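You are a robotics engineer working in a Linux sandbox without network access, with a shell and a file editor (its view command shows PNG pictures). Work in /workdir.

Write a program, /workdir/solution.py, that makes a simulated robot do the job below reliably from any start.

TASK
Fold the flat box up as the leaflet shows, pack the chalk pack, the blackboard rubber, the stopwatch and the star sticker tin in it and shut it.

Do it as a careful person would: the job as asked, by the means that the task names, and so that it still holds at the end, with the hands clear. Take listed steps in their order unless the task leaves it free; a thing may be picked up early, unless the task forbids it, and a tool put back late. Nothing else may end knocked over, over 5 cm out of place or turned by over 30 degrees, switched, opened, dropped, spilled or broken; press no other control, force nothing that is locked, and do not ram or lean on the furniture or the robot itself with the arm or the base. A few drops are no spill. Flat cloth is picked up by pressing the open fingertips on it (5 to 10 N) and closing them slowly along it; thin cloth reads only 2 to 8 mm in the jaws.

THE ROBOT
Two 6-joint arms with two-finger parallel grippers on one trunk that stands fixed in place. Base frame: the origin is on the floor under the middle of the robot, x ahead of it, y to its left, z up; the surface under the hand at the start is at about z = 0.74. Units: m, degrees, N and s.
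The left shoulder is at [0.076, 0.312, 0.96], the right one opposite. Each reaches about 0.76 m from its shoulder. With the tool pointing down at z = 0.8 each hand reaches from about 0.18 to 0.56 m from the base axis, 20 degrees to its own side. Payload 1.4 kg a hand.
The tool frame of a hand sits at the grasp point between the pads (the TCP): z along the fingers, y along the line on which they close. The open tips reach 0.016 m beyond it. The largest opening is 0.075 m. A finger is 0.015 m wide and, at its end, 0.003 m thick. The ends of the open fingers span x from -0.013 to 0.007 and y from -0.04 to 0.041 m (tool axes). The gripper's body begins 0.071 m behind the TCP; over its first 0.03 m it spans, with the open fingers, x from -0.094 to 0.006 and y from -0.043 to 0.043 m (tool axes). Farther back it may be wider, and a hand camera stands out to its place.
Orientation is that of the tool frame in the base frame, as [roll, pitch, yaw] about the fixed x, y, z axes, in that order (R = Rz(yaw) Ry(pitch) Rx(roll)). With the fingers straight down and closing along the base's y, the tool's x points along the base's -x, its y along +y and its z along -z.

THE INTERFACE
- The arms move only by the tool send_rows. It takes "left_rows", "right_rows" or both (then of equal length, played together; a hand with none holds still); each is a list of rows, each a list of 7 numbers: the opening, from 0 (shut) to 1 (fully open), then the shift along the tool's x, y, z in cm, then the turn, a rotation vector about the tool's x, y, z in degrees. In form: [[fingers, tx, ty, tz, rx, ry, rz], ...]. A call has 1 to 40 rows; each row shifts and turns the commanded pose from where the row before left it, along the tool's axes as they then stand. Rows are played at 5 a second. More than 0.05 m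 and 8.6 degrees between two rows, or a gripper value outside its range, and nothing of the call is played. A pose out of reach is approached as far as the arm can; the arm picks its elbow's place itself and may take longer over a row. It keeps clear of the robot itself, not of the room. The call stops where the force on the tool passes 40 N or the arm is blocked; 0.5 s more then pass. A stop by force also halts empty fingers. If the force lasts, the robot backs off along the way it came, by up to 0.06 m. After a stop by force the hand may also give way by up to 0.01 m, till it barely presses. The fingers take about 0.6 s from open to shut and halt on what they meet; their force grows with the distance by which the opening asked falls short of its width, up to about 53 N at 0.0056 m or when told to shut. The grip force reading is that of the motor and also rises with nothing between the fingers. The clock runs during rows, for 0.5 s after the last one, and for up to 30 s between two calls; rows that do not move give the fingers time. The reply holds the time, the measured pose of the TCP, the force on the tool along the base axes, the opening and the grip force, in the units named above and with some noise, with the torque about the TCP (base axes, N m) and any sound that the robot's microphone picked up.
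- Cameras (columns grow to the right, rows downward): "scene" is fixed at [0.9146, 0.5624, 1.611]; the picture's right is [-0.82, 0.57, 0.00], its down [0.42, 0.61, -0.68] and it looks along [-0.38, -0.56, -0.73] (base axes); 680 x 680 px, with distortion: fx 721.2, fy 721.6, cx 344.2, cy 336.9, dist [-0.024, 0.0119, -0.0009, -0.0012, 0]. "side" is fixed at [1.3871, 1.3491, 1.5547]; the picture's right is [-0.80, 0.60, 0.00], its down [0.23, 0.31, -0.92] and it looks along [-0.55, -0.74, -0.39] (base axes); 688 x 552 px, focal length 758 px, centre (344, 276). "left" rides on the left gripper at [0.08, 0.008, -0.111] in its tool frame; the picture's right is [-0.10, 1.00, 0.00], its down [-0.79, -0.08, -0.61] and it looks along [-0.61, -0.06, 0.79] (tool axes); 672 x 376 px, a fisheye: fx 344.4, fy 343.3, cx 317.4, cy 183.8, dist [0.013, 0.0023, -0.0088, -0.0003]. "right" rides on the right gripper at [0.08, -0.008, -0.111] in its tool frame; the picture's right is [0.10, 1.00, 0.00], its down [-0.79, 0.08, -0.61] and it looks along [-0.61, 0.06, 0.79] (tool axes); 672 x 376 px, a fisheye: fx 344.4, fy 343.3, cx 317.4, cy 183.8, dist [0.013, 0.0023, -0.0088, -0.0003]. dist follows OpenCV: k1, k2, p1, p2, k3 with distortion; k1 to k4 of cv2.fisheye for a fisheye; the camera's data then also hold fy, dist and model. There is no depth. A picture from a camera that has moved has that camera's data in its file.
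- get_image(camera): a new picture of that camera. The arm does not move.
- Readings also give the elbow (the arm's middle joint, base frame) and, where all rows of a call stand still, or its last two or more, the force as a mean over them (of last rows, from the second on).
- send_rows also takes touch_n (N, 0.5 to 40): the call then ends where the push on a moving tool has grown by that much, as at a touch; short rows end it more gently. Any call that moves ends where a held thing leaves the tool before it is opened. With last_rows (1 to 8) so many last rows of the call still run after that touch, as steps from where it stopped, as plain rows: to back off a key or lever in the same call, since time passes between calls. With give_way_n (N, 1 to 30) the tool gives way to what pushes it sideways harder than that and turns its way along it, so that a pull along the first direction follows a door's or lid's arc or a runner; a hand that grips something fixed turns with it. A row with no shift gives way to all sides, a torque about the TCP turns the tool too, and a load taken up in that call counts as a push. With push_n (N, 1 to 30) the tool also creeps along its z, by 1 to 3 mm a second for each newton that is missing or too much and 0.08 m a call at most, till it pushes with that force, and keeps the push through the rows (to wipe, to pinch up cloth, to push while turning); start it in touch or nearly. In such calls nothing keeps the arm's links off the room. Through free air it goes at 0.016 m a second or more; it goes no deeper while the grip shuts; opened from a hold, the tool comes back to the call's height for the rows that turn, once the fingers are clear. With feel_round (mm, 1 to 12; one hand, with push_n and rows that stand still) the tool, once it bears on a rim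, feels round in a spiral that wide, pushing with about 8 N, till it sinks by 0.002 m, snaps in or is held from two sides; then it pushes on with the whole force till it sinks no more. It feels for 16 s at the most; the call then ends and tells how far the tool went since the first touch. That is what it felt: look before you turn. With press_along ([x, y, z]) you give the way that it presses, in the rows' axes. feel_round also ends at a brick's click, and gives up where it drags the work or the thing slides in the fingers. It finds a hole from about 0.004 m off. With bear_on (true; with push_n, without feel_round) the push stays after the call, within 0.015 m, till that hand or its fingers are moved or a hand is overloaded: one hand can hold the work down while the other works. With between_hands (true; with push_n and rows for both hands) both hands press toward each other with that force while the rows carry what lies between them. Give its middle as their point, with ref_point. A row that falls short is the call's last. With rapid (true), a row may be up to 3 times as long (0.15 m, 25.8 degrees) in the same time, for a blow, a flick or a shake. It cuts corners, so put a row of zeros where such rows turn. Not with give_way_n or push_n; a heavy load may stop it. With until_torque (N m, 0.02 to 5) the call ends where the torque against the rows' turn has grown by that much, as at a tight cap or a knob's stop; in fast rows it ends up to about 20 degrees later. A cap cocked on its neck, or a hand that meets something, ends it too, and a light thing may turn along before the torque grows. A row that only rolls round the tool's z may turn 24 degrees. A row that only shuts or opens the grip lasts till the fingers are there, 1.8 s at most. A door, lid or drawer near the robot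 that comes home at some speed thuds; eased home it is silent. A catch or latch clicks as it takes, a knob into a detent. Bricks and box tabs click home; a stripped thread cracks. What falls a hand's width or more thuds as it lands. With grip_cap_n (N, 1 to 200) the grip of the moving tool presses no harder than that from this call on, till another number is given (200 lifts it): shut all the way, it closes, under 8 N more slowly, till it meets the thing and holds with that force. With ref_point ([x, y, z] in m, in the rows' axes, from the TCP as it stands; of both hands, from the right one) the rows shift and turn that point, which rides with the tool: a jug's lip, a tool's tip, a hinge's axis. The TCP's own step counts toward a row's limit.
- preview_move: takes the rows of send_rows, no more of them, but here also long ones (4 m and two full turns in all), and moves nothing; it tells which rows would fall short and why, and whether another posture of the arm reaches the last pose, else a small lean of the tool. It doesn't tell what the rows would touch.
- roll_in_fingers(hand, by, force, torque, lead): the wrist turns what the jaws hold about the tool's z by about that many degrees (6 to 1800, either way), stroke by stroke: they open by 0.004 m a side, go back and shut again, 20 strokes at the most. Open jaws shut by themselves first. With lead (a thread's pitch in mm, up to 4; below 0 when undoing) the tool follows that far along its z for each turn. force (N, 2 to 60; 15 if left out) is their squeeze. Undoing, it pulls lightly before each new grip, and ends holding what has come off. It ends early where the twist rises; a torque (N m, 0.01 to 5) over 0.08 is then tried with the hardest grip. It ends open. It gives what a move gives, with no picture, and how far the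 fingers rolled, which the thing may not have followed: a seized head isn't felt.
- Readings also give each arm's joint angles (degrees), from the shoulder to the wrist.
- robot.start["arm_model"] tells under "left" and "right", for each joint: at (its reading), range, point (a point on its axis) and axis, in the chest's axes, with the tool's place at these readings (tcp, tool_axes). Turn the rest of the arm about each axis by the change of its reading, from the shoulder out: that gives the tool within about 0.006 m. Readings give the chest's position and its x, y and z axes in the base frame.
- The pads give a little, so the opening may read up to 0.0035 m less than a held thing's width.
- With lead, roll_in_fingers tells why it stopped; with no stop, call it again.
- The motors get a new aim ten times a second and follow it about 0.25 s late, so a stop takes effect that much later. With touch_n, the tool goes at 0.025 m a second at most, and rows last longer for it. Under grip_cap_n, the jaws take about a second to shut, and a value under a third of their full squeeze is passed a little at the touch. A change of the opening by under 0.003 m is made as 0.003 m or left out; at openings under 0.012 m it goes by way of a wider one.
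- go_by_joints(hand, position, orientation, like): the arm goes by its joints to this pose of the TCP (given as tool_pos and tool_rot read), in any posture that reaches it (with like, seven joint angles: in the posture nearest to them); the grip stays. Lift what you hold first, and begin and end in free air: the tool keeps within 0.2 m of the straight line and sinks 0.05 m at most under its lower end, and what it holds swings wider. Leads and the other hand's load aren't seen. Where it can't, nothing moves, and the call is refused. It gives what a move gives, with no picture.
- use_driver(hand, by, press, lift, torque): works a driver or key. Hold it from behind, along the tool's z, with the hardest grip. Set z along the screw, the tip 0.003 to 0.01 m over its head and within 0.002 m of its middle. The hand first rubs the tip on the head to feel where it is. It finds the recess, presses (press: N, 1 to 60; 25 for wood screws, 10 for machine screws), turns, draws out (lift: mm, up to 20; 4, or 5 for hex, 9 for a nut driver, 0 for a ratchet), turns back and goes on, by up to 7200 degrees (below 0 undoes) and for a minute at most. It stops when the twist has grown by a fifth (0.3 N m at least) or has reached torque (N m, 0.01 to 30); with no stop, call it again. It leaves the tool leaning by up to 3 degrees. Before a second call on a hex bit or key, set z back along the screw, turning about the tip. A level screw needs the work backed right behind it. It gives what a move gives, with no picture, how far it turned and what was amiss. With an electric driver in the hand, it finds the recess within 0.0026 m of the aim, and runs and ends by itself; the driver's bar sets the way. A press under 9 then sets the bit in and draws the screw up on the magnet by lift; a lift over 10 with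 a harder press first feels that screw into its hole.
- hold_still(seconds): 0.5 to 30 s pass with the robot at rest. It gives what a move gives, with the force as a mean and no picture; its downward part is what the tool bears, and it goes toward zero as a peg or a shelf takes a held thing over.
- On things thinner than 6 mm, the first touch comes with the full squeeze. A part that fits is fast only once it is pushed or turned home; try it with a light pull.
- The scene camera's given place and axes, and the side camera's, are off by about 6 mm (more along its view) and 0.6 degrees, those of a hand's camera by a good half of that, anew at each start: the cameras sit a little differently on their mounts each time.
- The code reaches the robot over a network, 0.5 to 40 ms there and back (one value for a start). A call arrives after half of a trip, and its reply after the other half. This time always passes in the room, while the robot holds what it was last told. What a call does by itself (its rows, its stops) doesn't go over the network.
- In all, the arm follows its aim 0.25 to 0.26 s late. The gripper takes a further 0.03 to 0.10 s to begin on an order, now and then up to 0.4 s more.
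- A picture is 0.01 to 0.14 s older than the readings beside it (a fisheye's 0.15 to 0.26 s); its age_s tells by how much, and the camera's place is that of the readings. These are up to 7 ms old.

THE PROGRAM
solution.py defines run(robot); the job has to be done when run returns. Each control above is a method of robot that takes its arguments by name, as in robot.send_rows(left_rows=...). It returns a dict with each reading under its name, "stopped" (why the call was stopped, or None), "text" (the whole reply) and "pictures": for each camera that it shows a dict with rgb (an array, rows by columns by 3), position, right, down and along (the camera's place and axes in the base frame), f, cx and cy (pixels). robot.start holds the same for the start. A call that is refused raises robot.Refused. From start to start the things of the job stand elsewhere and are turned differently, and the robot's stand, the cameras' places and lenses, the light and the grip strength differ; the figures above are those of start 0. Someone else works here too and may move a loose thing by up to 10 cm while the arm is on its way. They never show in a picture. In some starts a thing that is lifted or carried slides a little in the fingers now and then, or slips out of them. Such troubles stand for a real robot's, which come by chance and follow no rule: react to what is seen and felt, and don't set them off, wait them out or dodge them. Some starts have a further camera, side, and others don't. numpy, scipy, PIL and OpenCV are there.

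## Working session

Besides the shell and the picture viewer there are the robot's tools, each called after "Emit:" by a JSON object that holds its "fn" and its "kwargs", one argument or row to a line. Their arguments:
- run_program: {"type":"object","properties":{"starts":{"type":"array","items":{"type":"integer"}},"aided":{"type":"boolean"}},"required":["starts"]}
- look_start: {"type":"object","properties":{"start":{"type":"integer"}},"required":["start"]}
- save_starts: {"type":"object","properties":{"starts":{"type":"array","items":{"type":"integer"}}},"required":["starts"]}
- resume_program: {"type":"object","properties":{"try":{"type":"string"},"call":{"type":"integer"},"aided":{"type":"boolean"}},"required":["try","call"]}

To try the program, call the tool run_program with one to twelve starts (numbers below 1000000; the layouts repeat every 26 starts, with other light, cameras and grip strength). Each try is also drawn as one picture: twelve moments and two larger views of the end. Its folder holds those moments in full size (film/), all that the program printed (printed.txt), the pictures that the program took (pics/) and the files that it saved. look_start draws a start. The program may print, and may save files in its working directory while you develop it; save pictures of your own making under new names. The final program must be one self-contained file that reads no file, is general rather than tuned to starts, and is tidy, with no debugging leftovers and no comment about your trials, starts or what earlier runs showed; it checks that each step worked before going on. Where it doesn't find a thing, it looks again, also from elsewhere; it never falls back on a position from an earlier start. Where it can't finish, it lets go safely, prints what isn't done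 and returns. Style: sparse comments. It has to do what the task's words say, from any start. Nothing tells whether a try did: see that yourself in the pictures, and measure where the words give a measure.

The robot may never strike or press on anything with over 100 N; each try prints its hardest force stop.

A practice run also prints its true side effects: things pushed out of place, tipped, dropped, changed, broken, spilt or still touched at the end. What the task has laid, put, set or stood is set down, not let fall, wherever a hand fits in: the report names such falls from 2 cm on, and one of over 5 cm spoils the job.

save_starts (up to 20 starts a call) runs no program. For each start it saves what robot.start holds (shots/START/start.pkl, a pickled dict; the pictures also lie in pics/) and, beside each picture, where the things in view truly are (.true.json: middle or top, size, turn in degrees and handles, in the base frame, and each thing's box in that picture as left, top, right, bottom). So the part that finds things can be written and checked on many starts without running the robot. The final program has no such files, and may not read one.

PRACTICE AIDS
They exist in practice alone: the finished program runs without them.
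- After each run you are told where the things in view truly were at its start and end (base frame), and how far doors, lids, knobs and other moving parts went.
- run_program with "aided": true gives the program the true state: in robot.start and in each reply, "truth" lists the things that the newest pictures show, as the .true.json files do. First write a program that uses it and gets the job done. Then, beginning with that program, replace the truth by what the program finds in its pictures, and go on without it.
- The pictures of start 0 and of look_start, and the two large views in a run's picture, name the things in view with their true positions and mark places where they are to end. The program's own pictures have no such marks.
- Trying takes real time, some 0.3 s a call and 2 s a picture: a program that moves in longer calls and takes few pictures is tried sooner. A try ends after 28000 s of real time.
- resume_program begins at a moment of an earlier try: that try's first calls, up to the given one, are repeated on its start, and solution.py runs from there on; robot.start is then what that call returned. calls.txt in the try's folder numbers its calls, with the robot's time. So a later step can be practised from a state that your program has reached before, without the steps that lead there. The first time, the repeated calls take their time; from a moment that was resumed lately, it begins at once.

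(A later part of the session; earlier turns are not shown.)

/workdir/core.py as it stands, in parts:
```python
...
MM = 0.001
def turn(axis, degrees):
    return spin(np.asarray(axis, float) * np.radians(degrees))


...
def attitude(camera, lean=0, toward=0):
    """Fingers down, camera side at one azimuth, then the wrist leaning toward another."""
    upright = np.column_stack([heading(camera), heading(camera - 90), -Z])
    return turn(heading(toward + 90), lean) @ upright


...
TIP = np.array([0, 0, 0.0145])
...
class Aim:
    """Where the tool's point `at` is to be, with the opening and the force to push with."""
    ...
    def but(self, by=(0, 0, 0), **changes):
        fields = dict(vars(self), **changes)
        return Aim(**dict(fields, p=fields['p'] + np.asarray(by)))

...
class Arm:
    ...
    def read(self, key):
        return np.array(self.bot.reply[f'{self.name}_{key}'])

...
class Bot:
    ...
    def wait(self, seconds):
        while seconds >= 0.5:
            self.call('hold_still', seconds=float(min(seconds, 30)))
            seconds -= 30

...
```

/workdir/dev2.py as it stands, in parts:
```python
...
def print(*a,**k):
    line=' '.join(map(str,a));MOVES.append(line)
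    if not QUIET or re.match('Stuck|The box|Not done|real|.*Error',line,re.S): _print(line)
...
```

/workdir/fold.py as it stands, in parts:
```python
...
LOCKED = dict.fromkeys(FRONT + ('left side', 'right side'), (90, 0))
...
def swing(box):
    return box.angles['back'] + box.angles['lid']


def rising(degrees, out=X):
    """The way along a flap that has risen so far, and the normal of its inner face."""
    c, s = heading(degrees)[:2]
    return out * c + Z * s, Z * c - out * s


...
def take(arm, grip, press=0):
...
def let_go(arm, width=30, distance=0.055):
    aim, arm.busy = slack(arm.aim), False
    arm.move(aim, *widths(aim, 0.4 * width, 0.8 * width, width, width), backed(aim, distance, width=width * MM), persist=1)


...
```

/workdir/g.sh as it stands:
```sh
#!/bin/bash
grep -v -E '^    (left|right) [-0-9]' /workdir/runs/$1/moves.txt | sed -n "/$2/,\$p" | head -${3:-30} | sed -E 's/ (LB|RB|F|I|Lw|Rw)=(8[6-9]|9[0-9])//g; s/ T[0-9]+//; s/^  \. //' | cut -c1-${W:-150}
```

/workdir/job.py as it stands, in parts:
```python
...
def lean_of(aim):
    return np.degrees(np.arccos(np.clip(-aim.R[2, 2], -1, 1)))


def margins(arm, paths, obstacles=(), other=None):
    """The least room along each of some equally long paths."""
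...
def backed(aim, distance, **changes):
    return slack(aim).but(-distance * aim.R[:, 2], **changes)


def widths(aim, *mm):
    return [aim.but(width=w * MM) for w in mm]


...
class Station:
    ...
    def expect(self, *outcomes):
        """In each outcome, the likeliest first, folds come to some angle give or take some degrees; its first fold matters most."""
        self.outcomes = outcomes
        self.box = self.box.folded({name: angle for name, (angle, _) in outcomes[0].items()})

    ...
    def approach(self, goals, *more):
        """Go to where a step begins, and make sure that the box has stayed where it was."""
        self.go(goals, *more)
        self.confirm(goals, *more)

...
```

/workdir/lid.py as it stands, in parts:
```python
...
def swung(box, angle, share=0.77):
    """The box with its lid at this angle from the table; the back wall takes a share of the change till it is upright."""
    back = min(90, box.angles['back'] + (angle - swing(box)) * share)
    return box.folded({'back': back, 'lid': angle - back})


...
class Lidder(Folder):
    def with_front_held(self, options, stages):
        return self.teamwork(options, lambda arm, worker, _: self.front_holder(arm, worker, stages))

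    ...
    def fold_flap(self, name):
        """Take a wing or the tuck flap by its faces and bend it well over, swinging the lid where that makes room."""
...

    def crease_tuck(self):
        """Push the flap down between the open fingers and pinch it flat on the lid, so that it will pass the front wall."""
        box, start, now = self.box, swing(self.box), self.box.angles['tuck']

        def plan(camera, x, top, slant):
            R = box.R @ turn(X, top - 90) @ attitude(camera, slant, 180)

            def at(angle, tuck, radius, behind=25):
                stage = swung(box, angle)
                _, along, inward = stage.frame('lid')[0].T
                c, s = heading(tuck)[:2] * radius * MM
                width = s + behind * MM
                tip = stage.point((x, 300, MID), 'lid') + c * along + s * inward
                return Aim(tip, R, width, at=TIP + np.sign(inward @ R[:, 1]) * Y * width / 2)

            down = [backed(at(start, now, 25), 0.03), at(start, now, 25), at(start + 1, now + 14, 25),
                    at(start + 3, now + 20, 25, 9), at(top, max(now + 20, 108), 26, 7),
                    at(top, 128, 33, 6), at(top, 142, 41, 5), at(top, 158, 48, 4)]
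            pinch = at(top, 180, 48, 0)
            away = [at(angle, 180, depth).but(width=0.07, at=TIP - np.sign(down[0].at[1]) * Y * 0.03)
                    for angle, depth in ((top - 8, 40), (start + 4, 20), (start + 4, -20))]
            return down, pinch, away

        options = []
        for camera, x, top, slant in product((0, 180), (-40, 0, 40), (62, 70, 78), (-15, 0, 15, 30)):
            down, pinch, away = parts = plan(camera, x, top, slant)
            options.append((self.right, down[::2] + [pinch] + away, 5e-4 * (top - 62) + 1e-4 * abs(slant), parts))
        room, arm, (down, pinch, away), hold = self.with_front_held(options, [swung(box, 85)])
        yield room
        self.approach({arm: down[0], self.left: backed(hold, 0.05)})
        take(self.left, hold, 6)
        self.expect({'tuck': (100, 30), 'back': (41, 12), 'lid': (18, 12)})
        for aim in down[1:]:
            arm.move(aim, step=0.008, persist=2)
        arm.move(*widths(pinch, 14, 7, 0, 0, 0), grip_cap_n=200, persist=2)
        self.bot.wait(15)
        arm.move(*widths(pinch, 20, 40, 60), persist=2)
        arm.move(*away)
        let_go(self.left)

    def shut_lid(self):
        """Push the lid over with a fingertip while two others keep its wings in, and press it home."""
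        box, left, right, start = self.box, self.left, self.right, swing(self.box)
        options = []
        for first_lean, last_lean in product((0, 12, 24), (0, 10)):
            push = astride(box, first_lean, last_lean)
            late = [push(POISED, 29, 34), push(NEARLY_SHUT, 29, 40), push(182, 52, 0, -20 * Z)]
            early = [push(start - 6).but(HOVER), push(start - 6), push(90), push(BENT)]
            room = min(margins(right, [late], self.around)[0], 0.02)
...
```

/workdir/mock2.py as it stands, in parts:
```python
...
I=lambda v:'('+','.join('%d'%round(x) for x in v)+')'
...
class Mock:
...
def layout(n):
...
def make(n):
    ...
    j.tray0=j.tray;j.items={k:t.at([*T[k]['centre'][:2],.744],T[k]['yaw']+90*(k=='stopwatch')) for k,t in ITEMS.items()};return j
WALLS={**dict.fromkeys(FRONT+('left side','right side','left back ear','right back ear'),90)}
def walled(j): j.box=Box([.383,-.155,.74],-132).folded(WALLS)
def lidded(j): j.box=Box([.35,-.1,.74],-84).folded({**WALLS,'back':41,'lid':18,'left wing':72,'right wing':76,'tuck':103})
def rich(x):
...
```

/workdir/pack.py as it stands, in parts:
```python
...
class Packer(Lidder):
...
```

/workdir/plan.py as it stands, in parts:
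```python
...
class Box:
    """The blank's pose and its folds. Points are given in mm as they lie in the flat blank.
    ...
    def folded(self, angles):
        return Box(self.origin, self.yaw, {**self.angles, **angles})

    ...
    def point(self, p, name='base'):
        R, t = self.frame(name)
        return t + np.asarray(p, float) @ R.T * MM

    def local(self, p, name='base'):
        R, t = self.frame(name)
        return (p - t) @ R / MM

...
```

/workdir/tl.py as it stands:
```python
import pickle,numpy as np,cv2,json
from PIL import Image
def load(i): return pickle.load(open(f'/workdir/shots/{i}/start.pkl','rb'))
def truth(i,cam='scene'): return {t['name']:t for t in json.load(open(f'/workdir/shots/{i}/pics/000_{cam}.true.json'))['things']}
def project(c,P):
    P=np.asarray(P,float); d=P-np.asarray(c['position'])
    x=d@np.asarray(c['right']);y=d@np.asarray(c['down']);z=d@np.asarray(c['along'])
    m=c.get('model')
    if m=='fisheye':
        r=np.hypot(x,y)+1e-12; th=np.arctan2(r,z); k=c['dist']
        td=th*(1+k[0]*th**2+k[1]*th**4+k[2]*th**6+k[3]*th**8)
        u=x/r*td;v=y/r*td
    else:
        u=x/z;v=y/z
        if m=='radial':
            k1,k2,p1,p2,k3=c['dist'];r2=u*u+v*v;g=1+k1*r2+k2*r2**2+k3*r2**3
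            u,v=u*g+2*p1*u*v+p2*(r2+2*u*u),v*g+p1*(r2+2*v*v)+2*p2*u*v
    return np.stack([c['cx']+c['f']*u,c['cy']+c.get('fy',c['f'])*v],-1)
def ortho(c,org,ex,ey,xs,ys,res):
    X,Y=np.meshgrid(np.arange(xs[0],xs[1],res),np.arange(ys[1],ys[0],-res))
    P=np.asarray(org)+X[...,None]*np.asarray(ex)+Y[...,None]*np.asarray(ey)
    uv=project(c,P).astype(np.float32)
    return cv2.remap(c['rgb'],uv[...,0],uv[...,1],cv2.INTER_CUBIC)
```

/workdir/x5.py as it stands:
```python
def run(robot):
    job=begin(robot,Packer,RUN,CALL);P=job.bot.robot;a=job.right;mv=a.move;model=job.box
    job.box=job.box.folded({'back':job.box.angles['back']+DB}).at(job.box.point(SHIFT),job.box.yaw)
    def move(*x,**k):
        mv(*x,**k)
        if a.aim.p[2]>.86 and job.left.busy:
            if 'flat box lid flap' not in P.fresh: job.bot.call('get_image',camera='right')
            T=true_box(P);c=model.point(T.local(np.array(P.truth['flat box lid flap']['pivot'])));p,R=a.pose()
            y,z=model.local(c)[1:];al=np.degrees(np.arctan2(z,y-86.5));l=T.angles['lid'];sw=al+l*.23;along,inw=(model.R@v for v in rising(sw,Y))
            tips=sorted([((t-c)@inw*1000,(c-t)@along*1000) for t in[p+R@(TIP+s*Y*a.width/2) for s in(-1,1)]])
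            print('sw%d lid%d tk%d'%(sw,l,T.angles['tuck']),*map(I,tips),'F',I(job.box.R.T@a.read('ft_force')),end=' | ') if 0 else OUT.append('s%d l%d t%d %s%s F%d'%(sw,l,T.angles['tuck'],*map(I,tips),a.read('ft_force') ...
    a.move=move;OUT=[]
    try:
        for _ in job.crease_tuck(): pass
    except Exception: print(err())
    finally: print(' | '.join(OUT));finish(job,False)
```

```bash
cd /workdir && sed -n 175,420p fold.py
```

```text
        self.approach({arm: slack(path[0]).but(HOVER) for arm, path in paths.items()})
        for arm, path in paths.items():
            bear(arm, path[0].but(force=-10 * Z))
        self.box = between(box, goal, share)
        self.bot.move({arm: [aim.but(arm.aim.p - path[0].p) for aim in path] for arm, path in paths.items()}, step=0.008)
        self.bot.move({arm: lift_off(arm) for arm in self.arms})

    def wall_grips(self):
        if self.box.angles['inner'] > 80:
            return self.front_grips()
        grips = []
        for name in ('left side', 'right side'):
            s = hand_of(name)
            for y, flip, lean in product((-25, 0, 25), (-1, 1), (-30, -15, 0, 15, 30)):
                R = turn(Z, lean) @ np.column_stack([s * flip * Y, -flip * Z, -s * X])
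                if self.box.angles[name] > 25:
                    grips.append(self.box.aim((s * 128, y, MID), R, 40, name=name))
        return grips

    def haul(self, arm, goal):
        """Take the box, held by a wall, as far toward the goal as the arm has room."""
        grip = slack(arm.aim)
        stages = [between(self.box, goal, t) for t in np.linspace(0, 1, 9)]
        path = [carried(grip, self.box, stage).but(0.004 * Z) for stage in stages]
        room = margins(arm, [[aim] for aim in path], self.around, Sweep(self.other(arm), [self.other(arm).aim]))
        end = max(np.cumprod(room > min(room[0], 0.003) - 0.003).sum() - 1, 0)
        self.box = stages[end]
        arm.move(*path[:end + 1], path[end].but(-0.004 * Z), path[end].but(-0.004 * Z, force=-6 * Z))

    def carry(self, goal):
        stages = [between(self.box, goal, t) for t in np.linspace(0, 1, 5)]
        grips, best = self.wall_grips(), (-np.inf, None, None)
        skip = FRONT if self.box.angles['inner'] > 80 else family('left side') + family('right side')
        for arm in self.arms:
            room = margins(arm, [[aim] for grip in grips for aim in [backed(grip, 0.05)] + [carried(grip, self.box, stage) for stage in stages]],
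                           self.around).reshape(len(grips), -1)
            sweep = Sweep(arm, grips)
            room[:, 0] = np.min([room[:, 0], sweep.gap_from(self.box, skip=skip) - 0.004, sweep.gap_from(self.box, PALM) - 0.004], 0)
            score = np.clip(np.minimum.accumulate(room, 1), -0.005, 0.012).sum(1) - [2e-4 * lean_of(grip) for grip in grips]
            best = max(best, (score.max(), arm, grips[score.argmax()]), key=lambda b: b[0])
        _, arm, grip = best
        self.approach({arm: backed(grip, 0.05), self.other(arm): parking(self.other(arm))[0]})
        take(arm, grip)
        self.haul(arm, goal)
        let_go(arm)

    def free_hands(self):
        """Let go of whatever the hands hold or press and draw them back, the upper one first."""
        for arm in sorted(self.arms, key=lambda arm: -arm.tip()[2]):
            arm.relax()
            if arm.busy or arm.tip()[2] < 0.89 or self.box.distance(arm.tip()) < 0.04:
                arm.aim = arm.aim.but(p=arm.tip(arm.aim.at), force=np.zeros(3))
                with suppress(Again):
                    let_go(arm, max(arm.width / MM + 12, arm.aim.width / MM), 0.045)
                with suppress(Again):
                    arm.move(Aim(arm.tip() + Z * np.clip(0.86 - arm.tip()[2], 0.02, 0.07), arm.aim.R, SPAN), persist=1)

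    def achieve(self, what, step, done, place, tries=6):
        """Repeat a step till the pictures show it done. A step first yields the room that its plan leaves, then acts."""
        moves = snags = self.goes['setback'] = 0
        while not done(self.box.angles):
            if tries == 0:
                raise GiveUp(what)
            try:
                goal = moves < 7 and swing(self.box) < 120 and self.better_place(step, place, snags)
                if goal:
                    moves, snags = moves + 1, 0
                    (self.carry if self.wall_grips() else self.drag)(goal)
                else:
                    tries -= 1
                    for room in step():
                        if room < -0.008:
                            raise Again('no room for the arms')
                    self.goes['setback'] += 1
            except Again as reason:
                self.note(reason)
                self.goes['setback'] += 1
                snags += 1
                self.free_hands()
            self.look()


# ---------------------------------------------------------------- sides, ears and front wall


class Folder(Handler):
    def lift_blank(self):
        """Pin the left side, get the blank up by its right edge, and so start both side creases."""
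        box, push = self.box, 11 + 2 * (self.goes['lift'] % 3)

        def plan(camera, y):
            def outer(p, lean, force=(0, 0, 0), width=75):
                R = turn(Y, lean) @ attitude(camera)
                return box.aim(p, R, width, force, at=TIP + np.sign(R[0, 1]) * Y * width / 2 * MM)

            def rim(angle, radius=252.3, over=0):
                return np.array([-101.5, y, MID]) + np.array([radius, over]) @ rising(angle)

            def hooked(angle, width=75):
                lean, depth = np.interp(angle, [6, 58], [25, 32]), np.interp(angle, [6, 58], [24, 32])
                return outer(rim(angle, over=-1.5) - depth * rising(90 - lean)[0], lean, width=width)

            butt = [outer((159, y, z), 3.5) for z in (60, 12, 4, 0)]
            butt += [outer((x, y, 0), 3.5, (-push * share, 0, -4)) for x, share in ((158, 0), (156, 0.2), (154, 0.4), (152, 0.7), (151, 1))]
            flick = [outer(rim(a, over=-1.5), 3.5 - min(0.7 * a, 23), np.array([-push, 1.5]) @ rising(a))
                     for a in (2, 6, 12, 19, 26, 33, 38)]
            flick += [outer(rim(38, 268), -17), outer(rim(27, 274), 0)]
            hook = [outer(p, 25) for p in ((175, y, 50), (170, y, 7), (140, y, 5))] + [hooked(a) for a in range(6, 59, 4)]
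            hook += [hooked(58, width) for width in (65, 52, 39, 26, 13, 0, 0)]
            lower = []
            for tilt in np.linspace(58, 0, 13):
                flap = 58 + (58 - tilt) * 0.45
                p = rim(tilt, 203) + 17 * rising(flap)[0]
                lower.append(box.aim(p, turn(Y, 90 - flap) @ attitude(camera)))
            return butt, flick, hook, lower

        options = []
        for camera, y in product((90, -90), (-25, 0, 25, 50)):
            parts = plan(camera, y)
            path = [parts[0][0], parts[0][-1], parts[1][3], parts[1][6], *parts[2][1:16:4], parts[3][0], parts[3][-1]]
            options.append((self.right, path, 5e-5 * abs(y - 25), parts))
        tilted = [box.folded({'left side': a}).resting_on('left side') for a in (30, 60)]

        def in_line(arm, worker, push):
            return self.holder(arm, worker, [(-124, box.local(push)[1] + y) for y in (-10, 5)], tilted, 22)

        room, _, parts, pin = self.teamwork(options, in_line)
        yield room
        butt, flick, hook, lower = parts
        started = box.angles['left side'] > 9
        self.approach({self.left: slack(pin).but(HOVER), self.right: hook[0] if started else butt[0]})
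        bear(self.left, pin)
        self.expect({'left side': (27, 16), 'right side': (42, 22)})
        self.goes['lift'] += 1
        if not started:
            self.right.move(*butt, step=0.012)
            self.right.move(*flick, step=0.045, degrees=8)
        self.right.move(*hook)
        self.right.busy = True
        off = lift_off(self.left)
        self.left.move(*off[:2], off[1].but(box.R @ [-0.025, -0.04, 0.07]))
        self.right.move(*lower, lower[-1].but(force=-8 * Z))
        self.bot.wait(3)
        let_go(self.right, 36)

    def fold_side(self, name):
        """Push a side over almost flat and hold it there, so that it springs back to upright."""
        box, s, start = self.box, hand_of(name), self.box.angles[name]
        low, press = max(start - 22, 15), 19 + 2 * self.goes[name]

        def plan(camera, y, tilt):
            def at(angle, force=0):
                lean = np.interp(angle, [30, 75, 110], [35, 10, 0])
                along, inward = rising(angle, s * X)
                finger = rising(max(angle, 90 - lean), s * X)
                depth, off = np.interp(angle, [90, 130], [13, 9]), np.interp(angle, [90, 120, 150], [5, 3.5, 2.5])
                p = np.array([s * 101.5, y, MID]) + 49.3 * along - np.array([depth, off]) @ finger
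                return box.aim(p, turn(Y, s * lean) @ attitude(camera, tilt, -90), 0, force * inward)
            return at

        options = []
        for arm, camera, y, tilt in product(self.arms, (90, -90), (-45, 0, 45), (0, 12, 24)):
            at = plan(camera, y, tilt)
            path = [at(low).but(box.R @ X * s * 0.015 + 0.05 * Z), at(low), at(75, 3), at(110, 6), at(150, press)]
            options.append((arm, path, 1e-4 * abs(y) + 4e-4 * tilt, at))
        boxes = [box.folded({name: a}) for a in (start, 80, 120, 150)]

        def in_line(arm, worker, push):
            spots = [(-s * x, box.local(push)[1] + y) for x, y in product((25, 50, 75), (-25, 0, 25))]
            return self.holder(arm, worker, spots, boxes, 22)

        room, arm, at, hold = self.teamwork(options, in_line, 5)
        yield room
        beside = at(low).but(box.R @ X * s * 0.015)
        self.approach({arm: beside.but(0.06 * Z), self.other(arm): slack(hold).but(HOVER)})
        bear(self.other(arm), hold)
        self.expect({name: (start, 35)})
        arm.move(beside)
        arm.settle()
        arm.move(*[at(a, np.interp(a, [start, 135], [0, 7])) for a in np.linspace(low, 135, 14)])
        self.goes[name] += 1
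        ears = family(name)[1:]
        self.expect({name: (90, 20), **dict.fromkeys(ears, (-30, 20))}, {name: (35, 15), **dict.fromkeys(ears, (0, 0))})
        for force in np.linspace(10, press, 4):
            arm.move(at(150, force))
            self.bot.wait(1)
        self.bot.wait(30)
        beside = at(90).but(box.R @ X * s * 0.012)
        arm.move(*[at(a) for a in np.linspace(150, 90, 7)], beside, beside.but(0.05 * Z))
        self.other(arm).move(*lift_off(self.other(arm)))

    def fold_ear(self, name, top):
        """Take an ear by its faces from above and roll the wrist."""
        s, way, now = hand_of(name), 1 if 'back' in name else -1, self.box.angles[name]
        box = self.box.folded({PANELS[name][0]: 92})

        def plan(flip, slant):
            R = turn(Z, s * way * slant) @ np.column_stack([flip * way * Y, np.cross(-s * X, flip * way * Y), -s * X])
            p = (s * 133, way * (126 if flip > 0 else 113 - 0.4 * min(slant, 0)), MID)
            return lambda angle, width=0: box.folded({name: angle}).aim(p, R, width, name=name)

        options = []
        grips = [(1, 0), (1, 14), (1, 24), (-1, 0), (-1, 14), (-1, -14)]
        for arm, (flip, slant), ahead, end in product(self.arms, grips, (0, 15, 30), (top, 110)):
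            at, start = plan(flip, slant), now + ahead
            if start < end - 30 and (end == top or now < 45):
                path = [at(start, 68).but(0.04 * Z), at(start, 68)] + [at(a) for a in np.linspace(start, end, 5)]
                options.append((arm, path, 2e-4 * (ahead + abs(slant)) + 4e-4 * (top - end), (at, start, end)))
        spots = list(product((-65, 0, 65), (-165, -115, -45, 45, 112, 170, 240)))
        boxes = [box.folded({name: a}) for a in (0, 45, 90, 135)]
        room, arm, (at, start, end), hold = self.teamwork(options, lambda arm, worker, _: self.holder(arm, worker, spots, boxes, 11))
        yield room
        self.approach({arm: at(start, 68).but(0.04 * Z), self.other(arm): slack(hold).but(HOVER)})
        bear(self.other(arm), hold)
        self.expect({name: (now, 30)})
        take(arm, at(start, 68))
        self.expect({name: (SET * end, 60)})
        arm.move(*[at(a) for a in np.linspace(start, end, 15)])
        self.bot.wait(25 * (end == top))
        arm.move(*[at(a) for a in np.linspace(end, SET * end, 9)])
        let_go(arm)
        self.other(arm).move(*lift_off(self.other(arm)))

    def start_front(self, tilt=52):
        """Pin the front wall and tip the box toward it by its right side, so that a finger gets under the wall later."""
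        box, options = self.box, []
        for camera, lean, y in product((-90, 90), (0, 15, 25), (0, 20)):
            grip = box.aim((101.5, y, 26), attitude(camera, lean, 90), 40)
            path = [about(grip.but(width=0), box.point((0, -86.5, MID)), box.R @ X, a) for a in np.linspace(0, tilt, 11)]
            options.append((self.right, [grip.but(HOVER)] + path[::2], 2e-4 * (25 - lean), (grip, path)))
        spots = [(x, -116) for x in (-50, -20, 10)]
        boxes = [box.folded({'front': a}).resting_on('front') for a in (0, tilt)]
        room, _, (grip, path), pin = self.teamwork(options, lambda arm, worker, _: self.holder(arm, worker, spots, boxes, 20))
        yield room
        self.approach({self.right: grip.but(HOVER), self.left: slack(pin).but(HOVER)})
        bear(self.left, pin)
        take(self.right, grip)
        self.expect({'front': (22, 12)})
        self.right.move(*path)
        self.bot.wait(3)
        self.right.move(*path[:3:-1])
        off = lift_off(self.left, 0.02)
        self.left.move(*off, off[-1].but(box.R @ [0, -0.04, 0.05]))
        self.right.move(*path[3::-1])
        let_go(self.right)
```

```bash
cd /workdir && ls runs | tail -30; for r in 094_start99 094_start96 090_start53 094_start97; do echo == $r; W=170 ./g.sh $r 'creasing the tuck' 26; done
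```

```text
090_start61
090_start62
090_start73
091_start61
092_start53
092_start58
092_start59
092_start61
092_start62
092_start74
092_start76
092_start89
093_start80
093_start81
093_start82
093_start86
093_start90
093_start91
093_start92
093_start98
094_start75
094_start77
094_start93
094_start94
094_start95
094_start96
094_start97
094_start99
095_start99
096_start99
== 094_start99
creasing the tuck at (365,-103,207)
#637 d(-5,10)-1 |l (-76,-82,88) F(3,-7,-1) w36
#639 d(-5,10)-1 |r (80,149,202) F(6,-2,-4) w40
#641 d(-5,10)-1 |r (52,269,198) F(6,-8,-3) w49
#645 d(-5,10)-1 |l (-76,-83,24) F(0,0,3) w36
#647 d(-5,12)-2 |l (-75,-83,22) F(2,-2,8) w9
#649 d(-5,12)-2 lid=7 tk=88 |l (-75,-83,22) F(0,2,9) w9 |r (43,234,164) F(-1,5,1) w49
#651 d(-5,12)-2 lid=7 tk=95 |l (-75,-83,22) F(1,2,10) w9 |r (43,227,165) F(-4,7,2) w49
#653 d(-5,12)-2 lid=8 tk=97 |l (-75,-83,22) F(2,1,9) w9 |r (42,220,168) F(-2,6,1) w34
#655 d(-5,12)-2 lid=13 |l (-75,-83,22) F(0,2,7) w9 |r (42,147,203) F(2,3,2) w31
#657 d(-5,12)-2 |l (-75,-83,22) F(1,1,8) w9 |r (42,148,200) F(-1,6,8) w31
#659 d(-5,12)-2 lid=33 |l (-75,-83,22) F(0,1,8) w9 |r (42,154,190) F(1,6,9) w31
#661 d(-5,12)-2 lid=78 tk=92 |l (-75,-83,22) F(0,0,8) w9 |r (41,150,167) F(1,3,7) w22
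#663 d(-5,12)-2 lid=82 tk=86 |l (-75,-83,22) F(1,0,8) w9 |r (40,158,165) F(2,1,10) w0
#664 d(-5,12)-2 lid=82 tk=86 |l (-76,-83,22) F(1,1,8) w9
#666 d(-5,12)-2 lid=69 tk=84 |l (-76,-83,22) F(1,0,9) w9 |r (40,165,164) F(3,1,8) w60
#668 d(-5,12)-2 lid=42 tk=75 |l (-75,-83,22) F(1,1,8) w9 |r (41,249,168) F(4,-5,-1) w70
#670 d(-5,12)-2 lid=42 tk=75 |l (-78,-83,76) F(1,-1,-2) w30
#677 d(-2,10)-1 B=6 lid=42 tk=75 |l (-161,-340,204) F(-1,-1,0) w30
#679 d(-2,10)-1 B=6 lid=42 tk=75 |r (82,152,203) F(-4,2,3) w70
#682 d(-1,10)-1 B=6 lid=42 tk=75 |r (124,179,172) F(-2,0,0) w75
#686 d(-2,11)-1 B=6 lid=42 tk=75 |r (173,279,204) F(2,-3,-2) w75
#688 d(-2,11)-1 B=6 lid=42 tk=75 |l (147,33,198) F(-3,-8,-4) w75
  look v5 s0.74 (368,-103,-154) #690 t1084 d(-2,11)-1 B=11/6 lid=36/42 tk=91/75
#692 d(-2,11)-1 tk=75 |l (-49,-84,87) F(0,2,2) w36
#694 d(-2,11)-1 lid=42 tk=75 |r (14,268,179) F(8,-8,-3) w50
== 094_start96
creasing the tuck at (359,-69,221)
#968 d(2,-3)-0 |l (-74,-84,88) F(0,-8,1) w36
#970 d(2,-3)-0 |r (224,219,203) F(1,-3,-2) w75
#974 d(2,-3)-0 |l (-74,-85,23) F(0,0,2) w36
#976 d(2,-4)+0 |l (-74,-85,23) F(0,2,3) w9
#978 d(4,-3)+0 |l (-74,-85,23) F(0,3,8) w9
#980 d(4,-3)+0 |l (-76,-83,78) F(0,0,-2) w30
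  look v3 s0.74 (369,-96,-154) #985 t1390 d(9,-2)+0 LF=93/90
#987 d(9,-2)+0 |l (-25,-85,88) F(3,-7,0) w36
#989 d(9,-2)+0 |r (52,269,197) F(7,-6,-3) w50
#993 d(9,-2)+0 |l (-25,-84,24) F(0,-1,1) w36
#995 d(9,-2)+0 |l (-25,-85,21) F(0,-2,6) w9
#997 d(9,-2)+0 lid=6 tk=85 |l (-25,-86,21) F(1,-2,8) w8 |r (41,232,165) F(0,2,3) w50
#999 d(9,-2)+0 lid=6 tk=95 |l (-25,-86,21) F(1,-2,6) w8 |r (40,226,161) F(-3,4,0) w50
#1001 d(9,-2)+0 lid=7 tk=96 |l (-25,-86,21) F(1,-2,7) w8 |r (40,218,166) F(-3,5,1) w34
#1003 d(9,-2)+0 lid=12 |l (-25,-85,21) F(1,-1,7) w8 |r (39,148,201) F(-2,4,4) w34
#1005 d(8,-3)+0 lid=14 |l (-25,-86,21) F(1,-1,8) w8 |r (39,149,198) F(-2,7,7) w34
#1007 d(8,-3)+0 lid=22 tk=105 |l (-25,-85,21) F(0,-1,6) w8 |r (39,156,190) F(0,8,11) w31
#1009 d(8,-3)+0 lid=71 tk=96 |l (-25,-86,21) F(1,-2,6) w8 |r (39,151,168) F(1,3,7) w22
#1011 d(8,-3)+0 lid=79 tk=94 |l (-25,-86,21) F(1,-2,7) w8 |r (40,159,162) F(2,1,8) w0
#1012 d(8,-3)+0 lid=80 tk=95 |l (-25,-85,21) F(0,-1,7) w8
#1014 d(8,-3)+0 lid=67 |l (-25,-85,21) F(0,-2,7) w8 |r (39,162,162) F(2,2,7) w60
#1016 d(8,-3)+0 lid=41 tk=80 |l (-25,-86,21) F(1,-1,8) w8 |r (42,249,168) F(4,-4,-2) w70
#1018 d(8,-3)+0 lid=40 tk=80 |l (-26,-82,78) F(1,-1,-2) w30
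#1025 d(3,-2)+0 B=6 lid=40 tk=80 |l (-162,-333,205) F(-3,3,2) w30
#1027 d(3,-2)+0 B=6 lid=40 tk=80 |r (77,157,205) F(-6,4,2) w70
== 090_start53
creasing the tuck at (369,-91,204)
#796 d(3,6)-1 |l (-51,-85,88) F(-1,5,0) w36
#798 d(3,6)-1 |r (80,163,194) F(-1,-1,-1) w40
#800 d(3,6)-1 |r (52,272,183) F(2,-2,0) w50
#804 d(3,6)-1 |l (-49,-82,25) F(-1,1,2) w36
#806 d(3,5)-1 |l (-48,-84,20) F(0,0,8) w9
#808 d(3,5)-1 lid=7 |l (-48,-84,20) F(0,0,7) w9 |r (44,237,152) F(0,3,2) w50
#810 d(3,5)-1 lid=8 tk=111 |l (-48,-84,20) F(1,1,7) w9 |r (44,231,150) F(-2,6,1) w50
#812 d(3,5)-1 lid=9 tk=81 |l (-48,-85,20) F(1,0,8) w9 |r (40,145,185) F(-5,5,1) w50
#814 d(3,5)-1 lid=11 tk=82 |l (-48,-85,20) F(0,1,8) w9 |r (39,146,183) F(-2,6,4) w40
#816 d(3,5)-1 lid=14 tk=84 |l (-48,-85,20) F(0,1,8) w9 |r (39,154,177) F(-1,8,8) w39
#818 d(3,5)-1 lid=35 tk=85 |l (-48,-85,20) F(-1,0,8) w9 |r (38,164,163) F(7,5,9) w39
#820 d(3,5)-1 lid=57 tk=82 |l (-49,-85,20) F(1,0,8) w9 |r (38,176,148) F(3,3,7) w39
#821 d(2,4)-1 lid=62 tk=80 |l (-49,-85,20) F(-1,1,8) w9
#823 d(2,4)-1 lid=31 tk=79 |l (-48,-85,20) F(0,-1,8) w9 |r (42,252,155) F(1,-2,-1) w70
#825 d(2,4)-1 lid=31 tk=79 |l (-51,-82,77) F(-1,0,-1) w30
#832 d(4,4)-1 B=20 lid=31 tk=79 |l (-184,-488,204) F(-5,0,2) w30
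#834 d(4,4)-1 B=20 lid=31 tk=79 |r (82,164,194) F(-3,3,1) w70
  look v3 s0.81 (371,-90,-156) #835 t1176 d(4,4)-1 B=22/20 lid=29/31 tk=80/79
#837 d(4,4)-1 |l (-49,-84,86) F(3,-7,0) w36
#839 d(4,4)-1 |r (173,293,195) F(-2,0,0) w70
#841 d(4,4)-1 |r (54,256,186) F(7,-5,-3) w50
#845 d(4,4)-1 |l (-49,-83,23) F(2,-1,2) w36
#847 d(4,5)-1 |l (-48,-84,21) F(-1,3,8) w9
#849 d(4,5)-1 lid=32 |l (-48,-84,21) F(0,4,8) w9 |r (43,217,158) F(1,2,3) w50
#851 d(4,5)-1 lid=36 tk=109 |l (-48,-84,21) F(0,3,7) w9 |r (43,211,153) F(-4,5,1) w50
== 094_start97
creasing the tuck at (367,-101,208)
#696 d(7,4)-1 |l (-48,-82,87) F(1,-6,0) w36
#698 d(7,4)-1 |r (11,269,197) F(8,-8,-3) w50
#702 d(7,4)-1 |l (-47,-82,23) F(0,-1,1) w36
#704 d(7,4)-1 |l (-46,-84,19)e(4,-1,-5) F(-1,-2,7) w9
#706 d(7,4)-1 lid=6 tk=82 |l (-46,-84,19)e(4,-1,-5) F(0,1,7) w9 |r (0,237,161) F(-1,1,2) w50
#708 d(7,4)-1 lid=6 tk=93 |l (-46,-84,19)e(4,-1,-5) F(0,1,6) w9 |r (0,232,158) F(-6,8,1) w50
#710 d(7,4)-1 lid=7 tk=91 |l (-46,-84,19)e(4,-1,-5) F(-1,2,7) w9 |r (0,227,163) F(0,2,1) w34
#712 d(7,4)-1 lid=12 tk=106 |l (-46,-84,19)e(4,-1,-5) F(0,0,7) w9 |r (0,120,205) F(-4,3,2) w31
#714 d(7,4)-1 lid=13 tk=119 |l (-46,-84,19)e(4,-1,-5) F(0,2,6) w9 |r (-1,116,197) F(-4,4,5) w31
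#716 d(8,4)-1 lid=13 tk=135 |l (-46,-84,19)e(4,-1,-5) F(0,0,6) w9 |r (-1,113,185) F(-3,3,4) w30
#718 d(8,4)-1 lid=14 tk=154 |l (-46,-84,19)e(4,-1,-5) F(0,1,6) w9 |r (-2,117,173) F(0,0,3) w21
#720 d(8,4)-1 tk=172 |l (-46,-84,19)e(4,-1,-5) F(0,1,7) w9 |r (-2,134,163) F(0,-1,4) w8
#721 d(8,4)-1 tk=172 |l (-46,-84,19)e(4,-1,-5) F(0,0,7) w9
#723 d(8,4)-1 lid=10 tk=104 |l (-46,-84,19)e(4,-1,-5) F(0,0,8) w9 |r (0,133,158) F(-1,1,1) w60
#725 d(8,4)-1 lid=7 tk=104 |l (-46,-84,19)e(4,-1,-5) F(-1,0,7) w9 |r (1,254,162) F(5,-4,-1) w70
#727 d(8,4)-1 lid=7 tk=104 |l (-48,-82,77) F(0,1,-1) w30
#734 d(8,4)-1 |l (-218,-482,203) F(-4,1,1) w30
#736 d(8,4)-1 |r (83,152,202) F(-4,3,2) w70
  look v3 s0.77 (367,-100,-153) #737 t1146 d(9,5)-0 B=37/36 lid=6/7 tk=105/104
folding in the left wing at (367,-100,207)
#739 d(9,5)-0 |l (-72,-82,88) F(2,-7,0) w36
#741 d(9,5)-0 |r (181,277,202) F(1,-3,0) w70
#745 d(9,5)-0 |l (-71,-83,22) F(0,0,2) w36
#747 d(9,5)-1 |l (-71,-83,21) F(1,-2,2) w9
#749 d(6,-5)-1 |l (-72,-85,21) F(-7,-3,5) w9
```

```bash
cd /workdir && mkdir -p bak/094 && cp core.py plan.py sight.py job.py fold.py lid.py pack.py main.py bak/094/ && python - <<'E'
s=open('lid.py').read()
i=s.index('    def crease_tuck(self):');j=s.index('    def shut_lid(self):')
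new='''    def crease_tuck(self):
        """Get astride the flap's crease and pinch the flap flat on the lid, so that it will pass the front wall."""
        box, start = self.box, swing(self.box)

        def plan(camera, x, top, slant):
            R = box.R @ turn(X, top - 90) @ attitude(camera, slant, 180)
            behind = -np.sign(box.R @ rising(top, Y)[1] @ R[:, 1]) * Y

            def at(angle, depth, width=75):
                tip = swung(box, angle).point((x, 300, -1), 'lid') - box.R @ rising(max(angle, top), Y)[0] * depth * MM
                return Aim(tip, R, width * MM, at=TIP + behind * width * MM / 2)

            up = [backed(at(start - 4, 22), 0.06)] + [at(angle, 20) for angle in np.linspace(start - 4, top + 42, 7)]
            down = [at(top + more, depth, width) for more, depth, width in
                    ((42, 19, 62), (42, 19, 50), (42, 19, 39), (30, 21, 35), (18, 25, 30), (8, 31, 25), (0, 42, 19), (0, 48, 12))]
            away = [at(top, 46, 30), at(top, 44, 50), at(top - 4, 36), at(start, 20), at(start - 3, -20)]
            return up, down, away

        options = []
        for camera, x, top, slant in product((0, 180), (-40, 0, 40), (54, 62, 70), (-15, 0, 15, 30)):
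            up, down, away = parts = plan(camera, x, top, slant)
            options.append((self.right, up[:2] + up[3::2] + down[2::5] + away[-1:], 5e-4 * (top - 54) + 1e-4 * abs(slant), parts))
        room, arm, (up, down, away), hold = self.with_front_held(options, [swung(box, 112)])
        yield room
        self.approach({arm: up[0], self.left: backed(hold, 0.05)})
        take(self.left, hold, 6)
        self.expect({'tuck': (100, 30), 'back': (41, 12), 'lid': (12, 12)})
        arm.move(*up, step=0.015, persist=1)
        arm.move(*down, step=0.006, persist=1)
        arm.move(*widths(down[-1].but(p=down[-1].tcp, at=(0, 0, 0)), 6, 0, 0, 0), grip_cap_n=200, persist=2)
        self.bot.wait(15)
        arm.move(*away, persist=2)
        let_go(self.left)

'''
open('lid.py','w').write(s[:i]+new+s[j:])
s=open('x5.py').read()
s=s.replace('''    def move(*x,**k):
        mv(*x,**k)
''','''    def move(*x,**k):
        if len(x)>1 and SPLIT:
            for y in x: move(y,**k)
            return
        mv(*x,**k)
''').replace("a.move=move;OUT=[]","a.move=move;OUT=[];SPLIT=True")
open('x5.py','w').write(s)
E
sed -n 1,200p plan.py | grep -n "def \|class " ; cat mock2.py | head -50
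```

```text
8:def _panels():
19:        def span(a, b):
32:class Box:
38:    def __init__(self, origin, yaw, angles=None):
44:    def at(self, origin, yaw):
47:    def folded(self, angles):
50:    def resting_on(self, name):
57:    def frame(self, name):
66:    def point(self, p, name='base'):
70:    def local(self, p, name='base'):
74:    def aim(self, p, R, width=0, force=(0, 0, 0), name='base', at=TIP):
78:    def distance(self, points, skip=()):
102:def arm_balls(side, q, width):
113:class Sweep:
116:    def __init__(self, arm, aims):
132:    def gap_to(self, other):
142:    def gap_from(self, obstacle, part=HAND, **options):
147:class Grown:
148:    def __init__(self, thing, by):
151:    def distance(self, points):
155:def joint_line(arm, start, goal):
162:def parking(arm):
169:def shortfall(room, tight_start, tight_end):
179:def air_around(sweep, obstacles, berth=0):
184:def detours(arm, ends, obstacles, chance):
191:def travel(bot, goals, obstacles, berth, chance=None):
"""kinematic dry run over layouts: mock2.py 'method names' starts..."""
import sys,os,time,pickle,traceback
from tl import load,truth
from multiprocessing import Pool
src=''.join(open(f'/workdir/{f}.py').read() for f in('core','plan','sight','job','fold','lid','pack') if os.path.exists(f'/workdir/{f}.py'));exec(src)
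I=lambda v:'('+','.join('%d'%round(x) for x in v)+')'

def rpy(a): return Rotation.from_euler('xyz',a,degrees=True).as_matrix()
class Mock:
    class Refused(Exception): pass
    least=.0025
    def __init__(s,n):
        s.start=load(n);s.st={h:[np.array(s.start[h+'_tool_pos']),rpy(s.start[h+'_tool_rot']),1] for h in('left','right')};s.t=0;s.n=0
    def reply(s):
        r=dict(s.start);s.n+=1
        for h,(p,R,g) in s.st.items():
            r[h+'_tool_pos']=p.tolist();r[h+'_tool_rot']=Rotation.from_matrix(R).as_euler('xyz',degrees=True).tolist();r[h+'_grip_width']=max(g*.075,s.least)
        return r
    def play(s,kw,real):
        for h in s.st:
            p,R,g=s.st[h]
            for i,row in enumerate(kw.get(h+'_rows',[])):
                row=np.array(row);assert np.linalg.norm(row[1:4])<=5 and np.linalg.norm(row[4:])<=8.6,row
                p=p+R@row[1:4]/100;R=R@spin(np.radians(row[4:]));g=row[0]
                q,m=inverse(1 if h=='left' else -1,p,R)
                if not real and (m<-19 or np.minimum(q-LOW,HIGH-q).min()<-.035): return f'{h} hand would fall short: row {i+1} {np.degrees(q).round()}'
            if real: s.st[h]=[p,R,g]
        return ''
    def send_rows(s,**kw): s.play(kw,True);return s.reply()
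    def hold_still(s,seconds): return s.reply()
    def preview_move(s,**kw): s.n+=1;return dict(text=s.play(kw,False),stopped=None)
BENDS=[];_cf=Arm.command_for
def _cf2(s,aim):
    q,m=inverse(s.side,aim.tcp,aim.R);b=np.degrees(q[2]-CRANK);BENDS.append((b if b>.1 else m+20,s.name[0]));return _cf(s,aim)
Arm.command_for=_cf2
def layout(n):
    f=f'/workdir/v/lay{n}.pkl'
    if not os.path.exists(f):
        v=View(load(n)['pictures']['scene']);fb=truth(n)['flat box'];box=Box([*fb['centre'][:2],.74],fb['yaw']);b=search(v,box,.05,range(-4,5))[1]
        Q=turn(Z,box.yaw-b.yaw);v.pose=box.origin+Q@(v.pose[0]-b.origin),Q@v.pose[1];resect(v,box,SCENE_DOUBT,(8,5,3));vs=[v]
        P=load(n)['pictures'];vs+=[View(P['side'])] if n in(4,6,8,11,13,22,25) else []
        tr=TRAY.at((.5,.1,.74),0).found(vs,.55)[0];tb=Table(vs,box,tr)
        pickle.dump((box.origin,box.yaw,tr.origin,tr.yaw,vars(tb)),open(f,'wb'))
    o,y,tf,ty,tv=pickle.load(open(f,'rb'));tb=Table.__new__(Table);vars(tb).update(tv);return Box(o,y),TRAY.at(tf,ty),tb
def make(n):
    Base=globals().get('Packer') or globals().get('Lidder') or Folder
    class J(Base):
        out='';evals=0
        def look(s,doubts=(),**k):
            pass
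```

```bash
cd /workdir && sed -n 50,100p mock2.py; export OMP_NUM_THREADS=1 OPENBLAS_NUM_THREADS=1; cat > /tmp/m1.py <<'E'
import sys
sys.argv=['x']
src=open('/workdir/mock2.py').read()
src=src[:src.index('def make(n)')]
exec(src)
for n in (21,18):
    j=Packer(Mock(n));j.box,j.tray,j.table=layout(n);j.right.wall=min(j.right.wall,j.table.right_end-.035);j.tray=j.tray.at((.5,.3,.74),0)
    ang={**{k:v[0] for k,v in LOCKED.items()},'left back ear':90,'right back ear':90,'back':37,'lid':6,'tuck':80,'right wing':75}
    for pl in [(0.365,-0.1,-154),(0.365,-0.07,-154),(0.35,-0.1,-154),(0.365,-0.1,-142),(0.365,-0.1,-166),(0.38,-0.1,-154),(0.365,-0.12,-154)]:
        j.box=Box([pl[0],pl[1],.74],pl[2]).folded(ang)
        g=j.crease_tuck();room=next(g);L=g.gi_frame.f_locals
        R=j.box.R.T@L['up'][0].R
        print(n,pl,round(room*1000),'top',round(np.degrees(np.arctan2(-R[2,2],-R[1,2]))),'slant',round(np.degrees(np.arcsin(R[0,2]))),I(j.box.local(L['up'][1].p)),'hold',I(j.box.local(L['hold'].p)),round(lean_of(L['hold'])))
E
python /tmp/m1.py
```

```text
            pass
        def glance(s): return []
        def confirm(s,*a): pass
        def carry_low(s,*a):
            go=s.go;s.go=lambda *b:(setattr(s,'out',s.out+'HIGH'),go(*b));Base.carry_low(s,*a);del s.go
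        def take_stock(s,w):
            s.stand_aside(s.tray.outline());s.loose={k:riding(t,s.tray0,s.tray) for k,t in s.items.items() if k not in s.packed}
        def spot(s,name,*a): return s.loose[name]
        def scene_view(s): pass
        def hand_view(s,a): pass
        def holds(s,*a): return True
        def set_down(s,*a): Base.set_down(s,*a);return 50
        def note(s,*w):
            if w[0] in('tray','guide') or w[0] in ITEMS: s.out+=' '+w[0][0]+I(1000*np.array(w[1:]))
            if len(w)==1 and 'nearly' not in str(w[0]): s.out+=f' !{str(w[0])[:50]}'
        def room_at(s,*a): s.evals+=1;return Base.room_at(s,*a)
        def carry(s,g): s.out+='c';Base.carry(s,g)
        def drag(s,g): s.out+='d';Base.drag(s,g)
        def achieve(s,what,step,*a,**k):
            def step2():
                for r in step(): s.last=r;yield r
            s.bot.robot.least=.008 if 'lock' in what else .0025;s.out+=' |'+''.join(x[0] for x in what.split()[-3:] if x not in('the','in','up'));s.last=-9;o=s.box
            try: Base.achieve(s,what,step2,*a,**k)
            finally: s.out+=(' B%.0f%s'%min(BENDS) if BENDS and min(BENDS)[0]<19 else '');BENDS.clear();s.out+=(f' {1000*s.last:.0f}' if s.last>-9 else '')+(I([*s.box.origin[:2]*1000,s.box.yaw]) if np.linalg.norm(o.origin-s.box.origin)>.001 else '')
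    j=J(Mock(n));j.box,j.tray,j.table=layout(n);j.right.wall=-.49 if n==18 else -.75;j.go({a:parking(a)[1] for a in j.arms});Thing.found=lambda s,*a:(s,1);T={}
    for c in('side','left','right','scene'):
        with suppress(Exception): T.update(truth(n,c))
    j.tray0=j.tray;j.items={k:t.at([*T[k]['centre'][:2],.744],T[k]['yaw']+90*(k=='stopwatch')) for k,t in ITEMS.items()};return j
WALLS={**dict.fromkeys(FRONT+('left side','right side','left back ear','right back ear'),90)}
def walled(j): j.box=Box([.383,-.155,.74],-132).folded(WALLS)
def lidded(j): j.box=Box([.35,-.1,.74],-84).folded({**WALLS,'back':41,'lid':18,'left wing':72,'right wing':76,'tuck':103})
def rich(x):
    if isinstance(x,tuple) and x and isinstance(x[0],str):
        return Box(*x[1:]) if x[0]=='Box' else Aim(**x[1]) if x[0]=='Aim' else {'tray':TRAY,**ITEMS}[x[1]].at(*x[2:]) if x[0]=='Thing' else x
    if isinstance(x,dict): return {k:rich(v) for k,v in x.items()}
    if isinstance(x,list): return [rich(v) for v in x]
    return x
def state(j,run,call):
    d=pickle.load(open(f'/workdir/runs/{run}/state.pkl','rb'));st=rich(pickle.loads(d['states'][call]));vars(j).update(st['job']);j.goes=Counter(j.goes);j.tray=TRAY.at(*st['job']['tray']);vars(j.table).update(d['table'])
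    for a,v in zip(j.arms,st['arms']): vars(a).update(v);j.bot.robot.st[a.name]=[*a.command,a.aim.width/.075]
    j.bot.reply=j.bot.robot.reply()
def one(n):
    t0=time.time();j=make(n)
    try: exec(sys.argv[1],dict(globals(),j=j,n=n))
    except (GiveUp,Again) as e: j.out+=f' GIVEUP {e}'
    except Exception: j.out+=traceback.format_exc()[-400:]
    return f'{n}:{j.out} [{j.bot.robot.n}c {j.evals}e {time.time()-t0:.0f}s]'
if __name__=='__main__':
    with Pool(2) as p:
        for r in p.imap(one,[int(a) for a in sys.argv[2:]] or range(26)): print(r,flush=True)Traceback (most recent call last):
  File "/tmp/m1.py", line 7, in <module>
    j=Packer(Mock(n));j.box,j.tray,j.table=layout(n);j.right.wall=min(j.right.wall,j.table.right_end-.035);j.tray=j.tray.at((.5,.3,.74),0)
                                                                                   ^^^^^^^^^^^^^^^^^
AttributeError: 'Table' object has no attribute 'right_end'
```

```bash
cd /workdir && export OMP_NUM_THREADS=1 OPENBLAS_NUM_THREADS=1; sed -i 's/j.right.wall=min(j.right.wall,j.table.right_end-.035)/j.right.wall=-.49 if n==18 else -.75/' /tmp/m1.py && python /tmp/m1.py
```

```text
21 (0.365, -0.1, -154) -16 top 62 slant -15 (40,247,113) hold (-50,-83,24) 35
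21 (0.365, -0.07, -154) -20 top 62 slant -15 (40,247,113) hold (0,-83,24) 20
21 (0.35, -0.1, -154) -14 top 62 slant -15 (40,247,113) hold (-50,-83,24) 35
21 (0.365, -0.1, -142) -5 top 70 slant -15 (40,250,112) hold (-50,-83,24) 45
21 (0.365, -0.1, -166) 18 top 54 slant -15 (0,245,114) hold (-50,-83,24) 0
21 (0.38, -0.1, -154) -18 top 62 slant -15 (40,247,113) hold (-50,-83,24) 35
21 (0.365, -0.12, -154) -12 top 70 slant -15 (0,250,112) hold (-50,-83,24) 35
18 (0.365, -0.1, -154) -16 top 70 slant -15 (-40,250,112) hold (-50,-83,24) 35
18 (0.365, -0.07, -154) -20 top 62 slant -15 (40,247,113) hold (0,-83,24) 20
18 (0.35, -0.1, -154) -14 top 70 slant -15 (-40,250,112) hold (-50,-83,24) 35
18 (0.365, -0.1, -142) -5 top 70 slant -15 (40,250,112) hold (-50,-83,24) 45
18 (0.365, -0.1, -166) 4 top 70 slant 0 (40,250,112) hold (-50,-83,24) 0
18 (0.38, -0.1, -154) -18 top 70 slant -15 (0,250,112) hold (-50,-83,24) 35
18 (0.365, -0.12, -154) -12 top 70 slant -15 (0,250,112) hold (-50,-83,24) 35
```

```bash
cd /workdir && export OMP_NUM_THREADS=1 OPENBLAS_NUM_THREADS=1; cat > /tmp/m2.py <<'E'
import sys
sys.argv=['x']
src=open('/workdir/mock2.py').read()
src=src[:src.index('def make(n)')]
exec(src)
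for n in (21,18):
    j=Packer(Mock(n));j.box,j.tray,j.table=layout(n);j.right.wall=-.49 if n==18 else -.75;j.tray=j.tray.at((.5,.3,.74),0)
    ang={**{k:v[0] for k,v in LOCKED.items()},'left back ear':90,'right back ear':90,'back':37,'lid':6,'tuck':80,'right wing':75}
    for yaw in (-154,-160,-166,-172,-180):
      o=''
      for pl in product((.34,.365),(-.07,-.1,-.13)):
        j.box=Box([pl[0],pl[1],.74],yaw).folded({**ang,'tuck':0});r0=next(j.fold_flap('tuck'))
        j.box=Box([pl[0],pl[1],.74],yaw).folded(ang)
        g=j.crease_tuck();room=next(g);L=g.gi_frame.f_locals
        R=j.box.R.T@L['up'][0].R
        o+=f" {I(np.array(pl)*1000)} {r0*1000:.0f}/{room*1000:.0f} t{round(np.degrees(np.arctan2(-R[2,2],-R[1,2])))}"
        if pl==(.365,-.1): x=I(1000*margins(j.right,[[a] for a in L['up']+L['down'][2::5]+L['away'][-1:]],j.around))
      print(n,yaw,o,x)
E
python /tmp/m2.py
```

```text
21 -154  (340,-70) 14/-21 t62 (340,-100) 0/-12 t62 (340,-130) -2/-6 t70 (365,-70) 15/-20 t62 (365,-100) 12/-16 t62 (365,-130) 9/-10 t70 (16,44,40,39,41,45,52,61,60,52,23)
21 -160  (340,-70) 20/-18 t54 (340,-100) 16/-21 t62 (340,-130) 2/-20 t62 (365,-70) 20/-16 t54 (365,-100) 14/-19 t62 (365,-130) 3/-22 t62 (28,56,52,50,51,54,61,69,69,63,35)
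21 -166  (340,-70) 20/19 t54 (340,-100) 19/-14 t54 (340,-130) 7/-17 t62 (365,-70) 20/19 t54 (365,-100) 20/18 t54 (365,-130) 17/-15 t62 (22,51,49,48,50,54,61,69,69,62,29)
21 -172  (340,-70) 20/19 t54 (340,-100) 17/19 t54 (340,-130) 12/19 t54 (365,-70) 20/19 t54 (365,-100) 20/19 t54 (365,-130) 16/19 t54 (32,61,58,58,59,63,68,75,76,72,39)
21 -180  (340,-70) 20/19 t54 (340,-100) 20/19 t54 (340,-130) 20/19 t54 (365,-70) 20/19 t54 (365,-100) 20/19 t54 (365,-130) 20/-23 t54 (49,78,75,74,75,78,82,89,90,89,56)
18 -154  (340,-70) -57/-21 t62 (340,-100) -74/-12 t62 (340,-130) -91/-6 t62 (365,-70) -57/-20 t62 (365,-100) -76/-16 t70 (365,-130) -107/-10 t70 (21,46,42,41,43,46,53,61,61,53,25)
18 -160  (340,-70) -57/-18 t54 (340,-100) -75/-21 t62 (340,-130) -92/-20 t70 (365,-70) -57/-16 t62 (365,-100) -70/-19 t62 (365,-130) -103/-22 t70 (18,45,42,42,44,48,54,62,62,54,23)
18 -166  (340,-70) -57/19 t62 (340,-100) -74/-14 t70 (340,-130) -95/-17 t70 (365,-70) -57/19 t62 (365,-100) -81/4 t70 (365,-130) -108/-15 t70 (17,44,36,32,30,32,37,44,45,43,25)
18 -172  (340,-70) -57/19 t62 (340,-100) -72/4 t70 (340,-130) -105/-12 t70 (365,-70) -41/19 t62 (365,-100) -88/4 t70 (365,-130) -96/-12 t70 (26,52,44,39,37,38,43,50,51,51,34)
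18 -180  (340,-70) -31/19 t62 (340,-100) -67/4 t70 (340,-130) -103/-11 t70 (365,-70) -25/19 t62 (365,-100) -62/4 t70 (365,-130) -97/-23 t70 (25,48,53,48,45,47,51,57,58,60,35)
```

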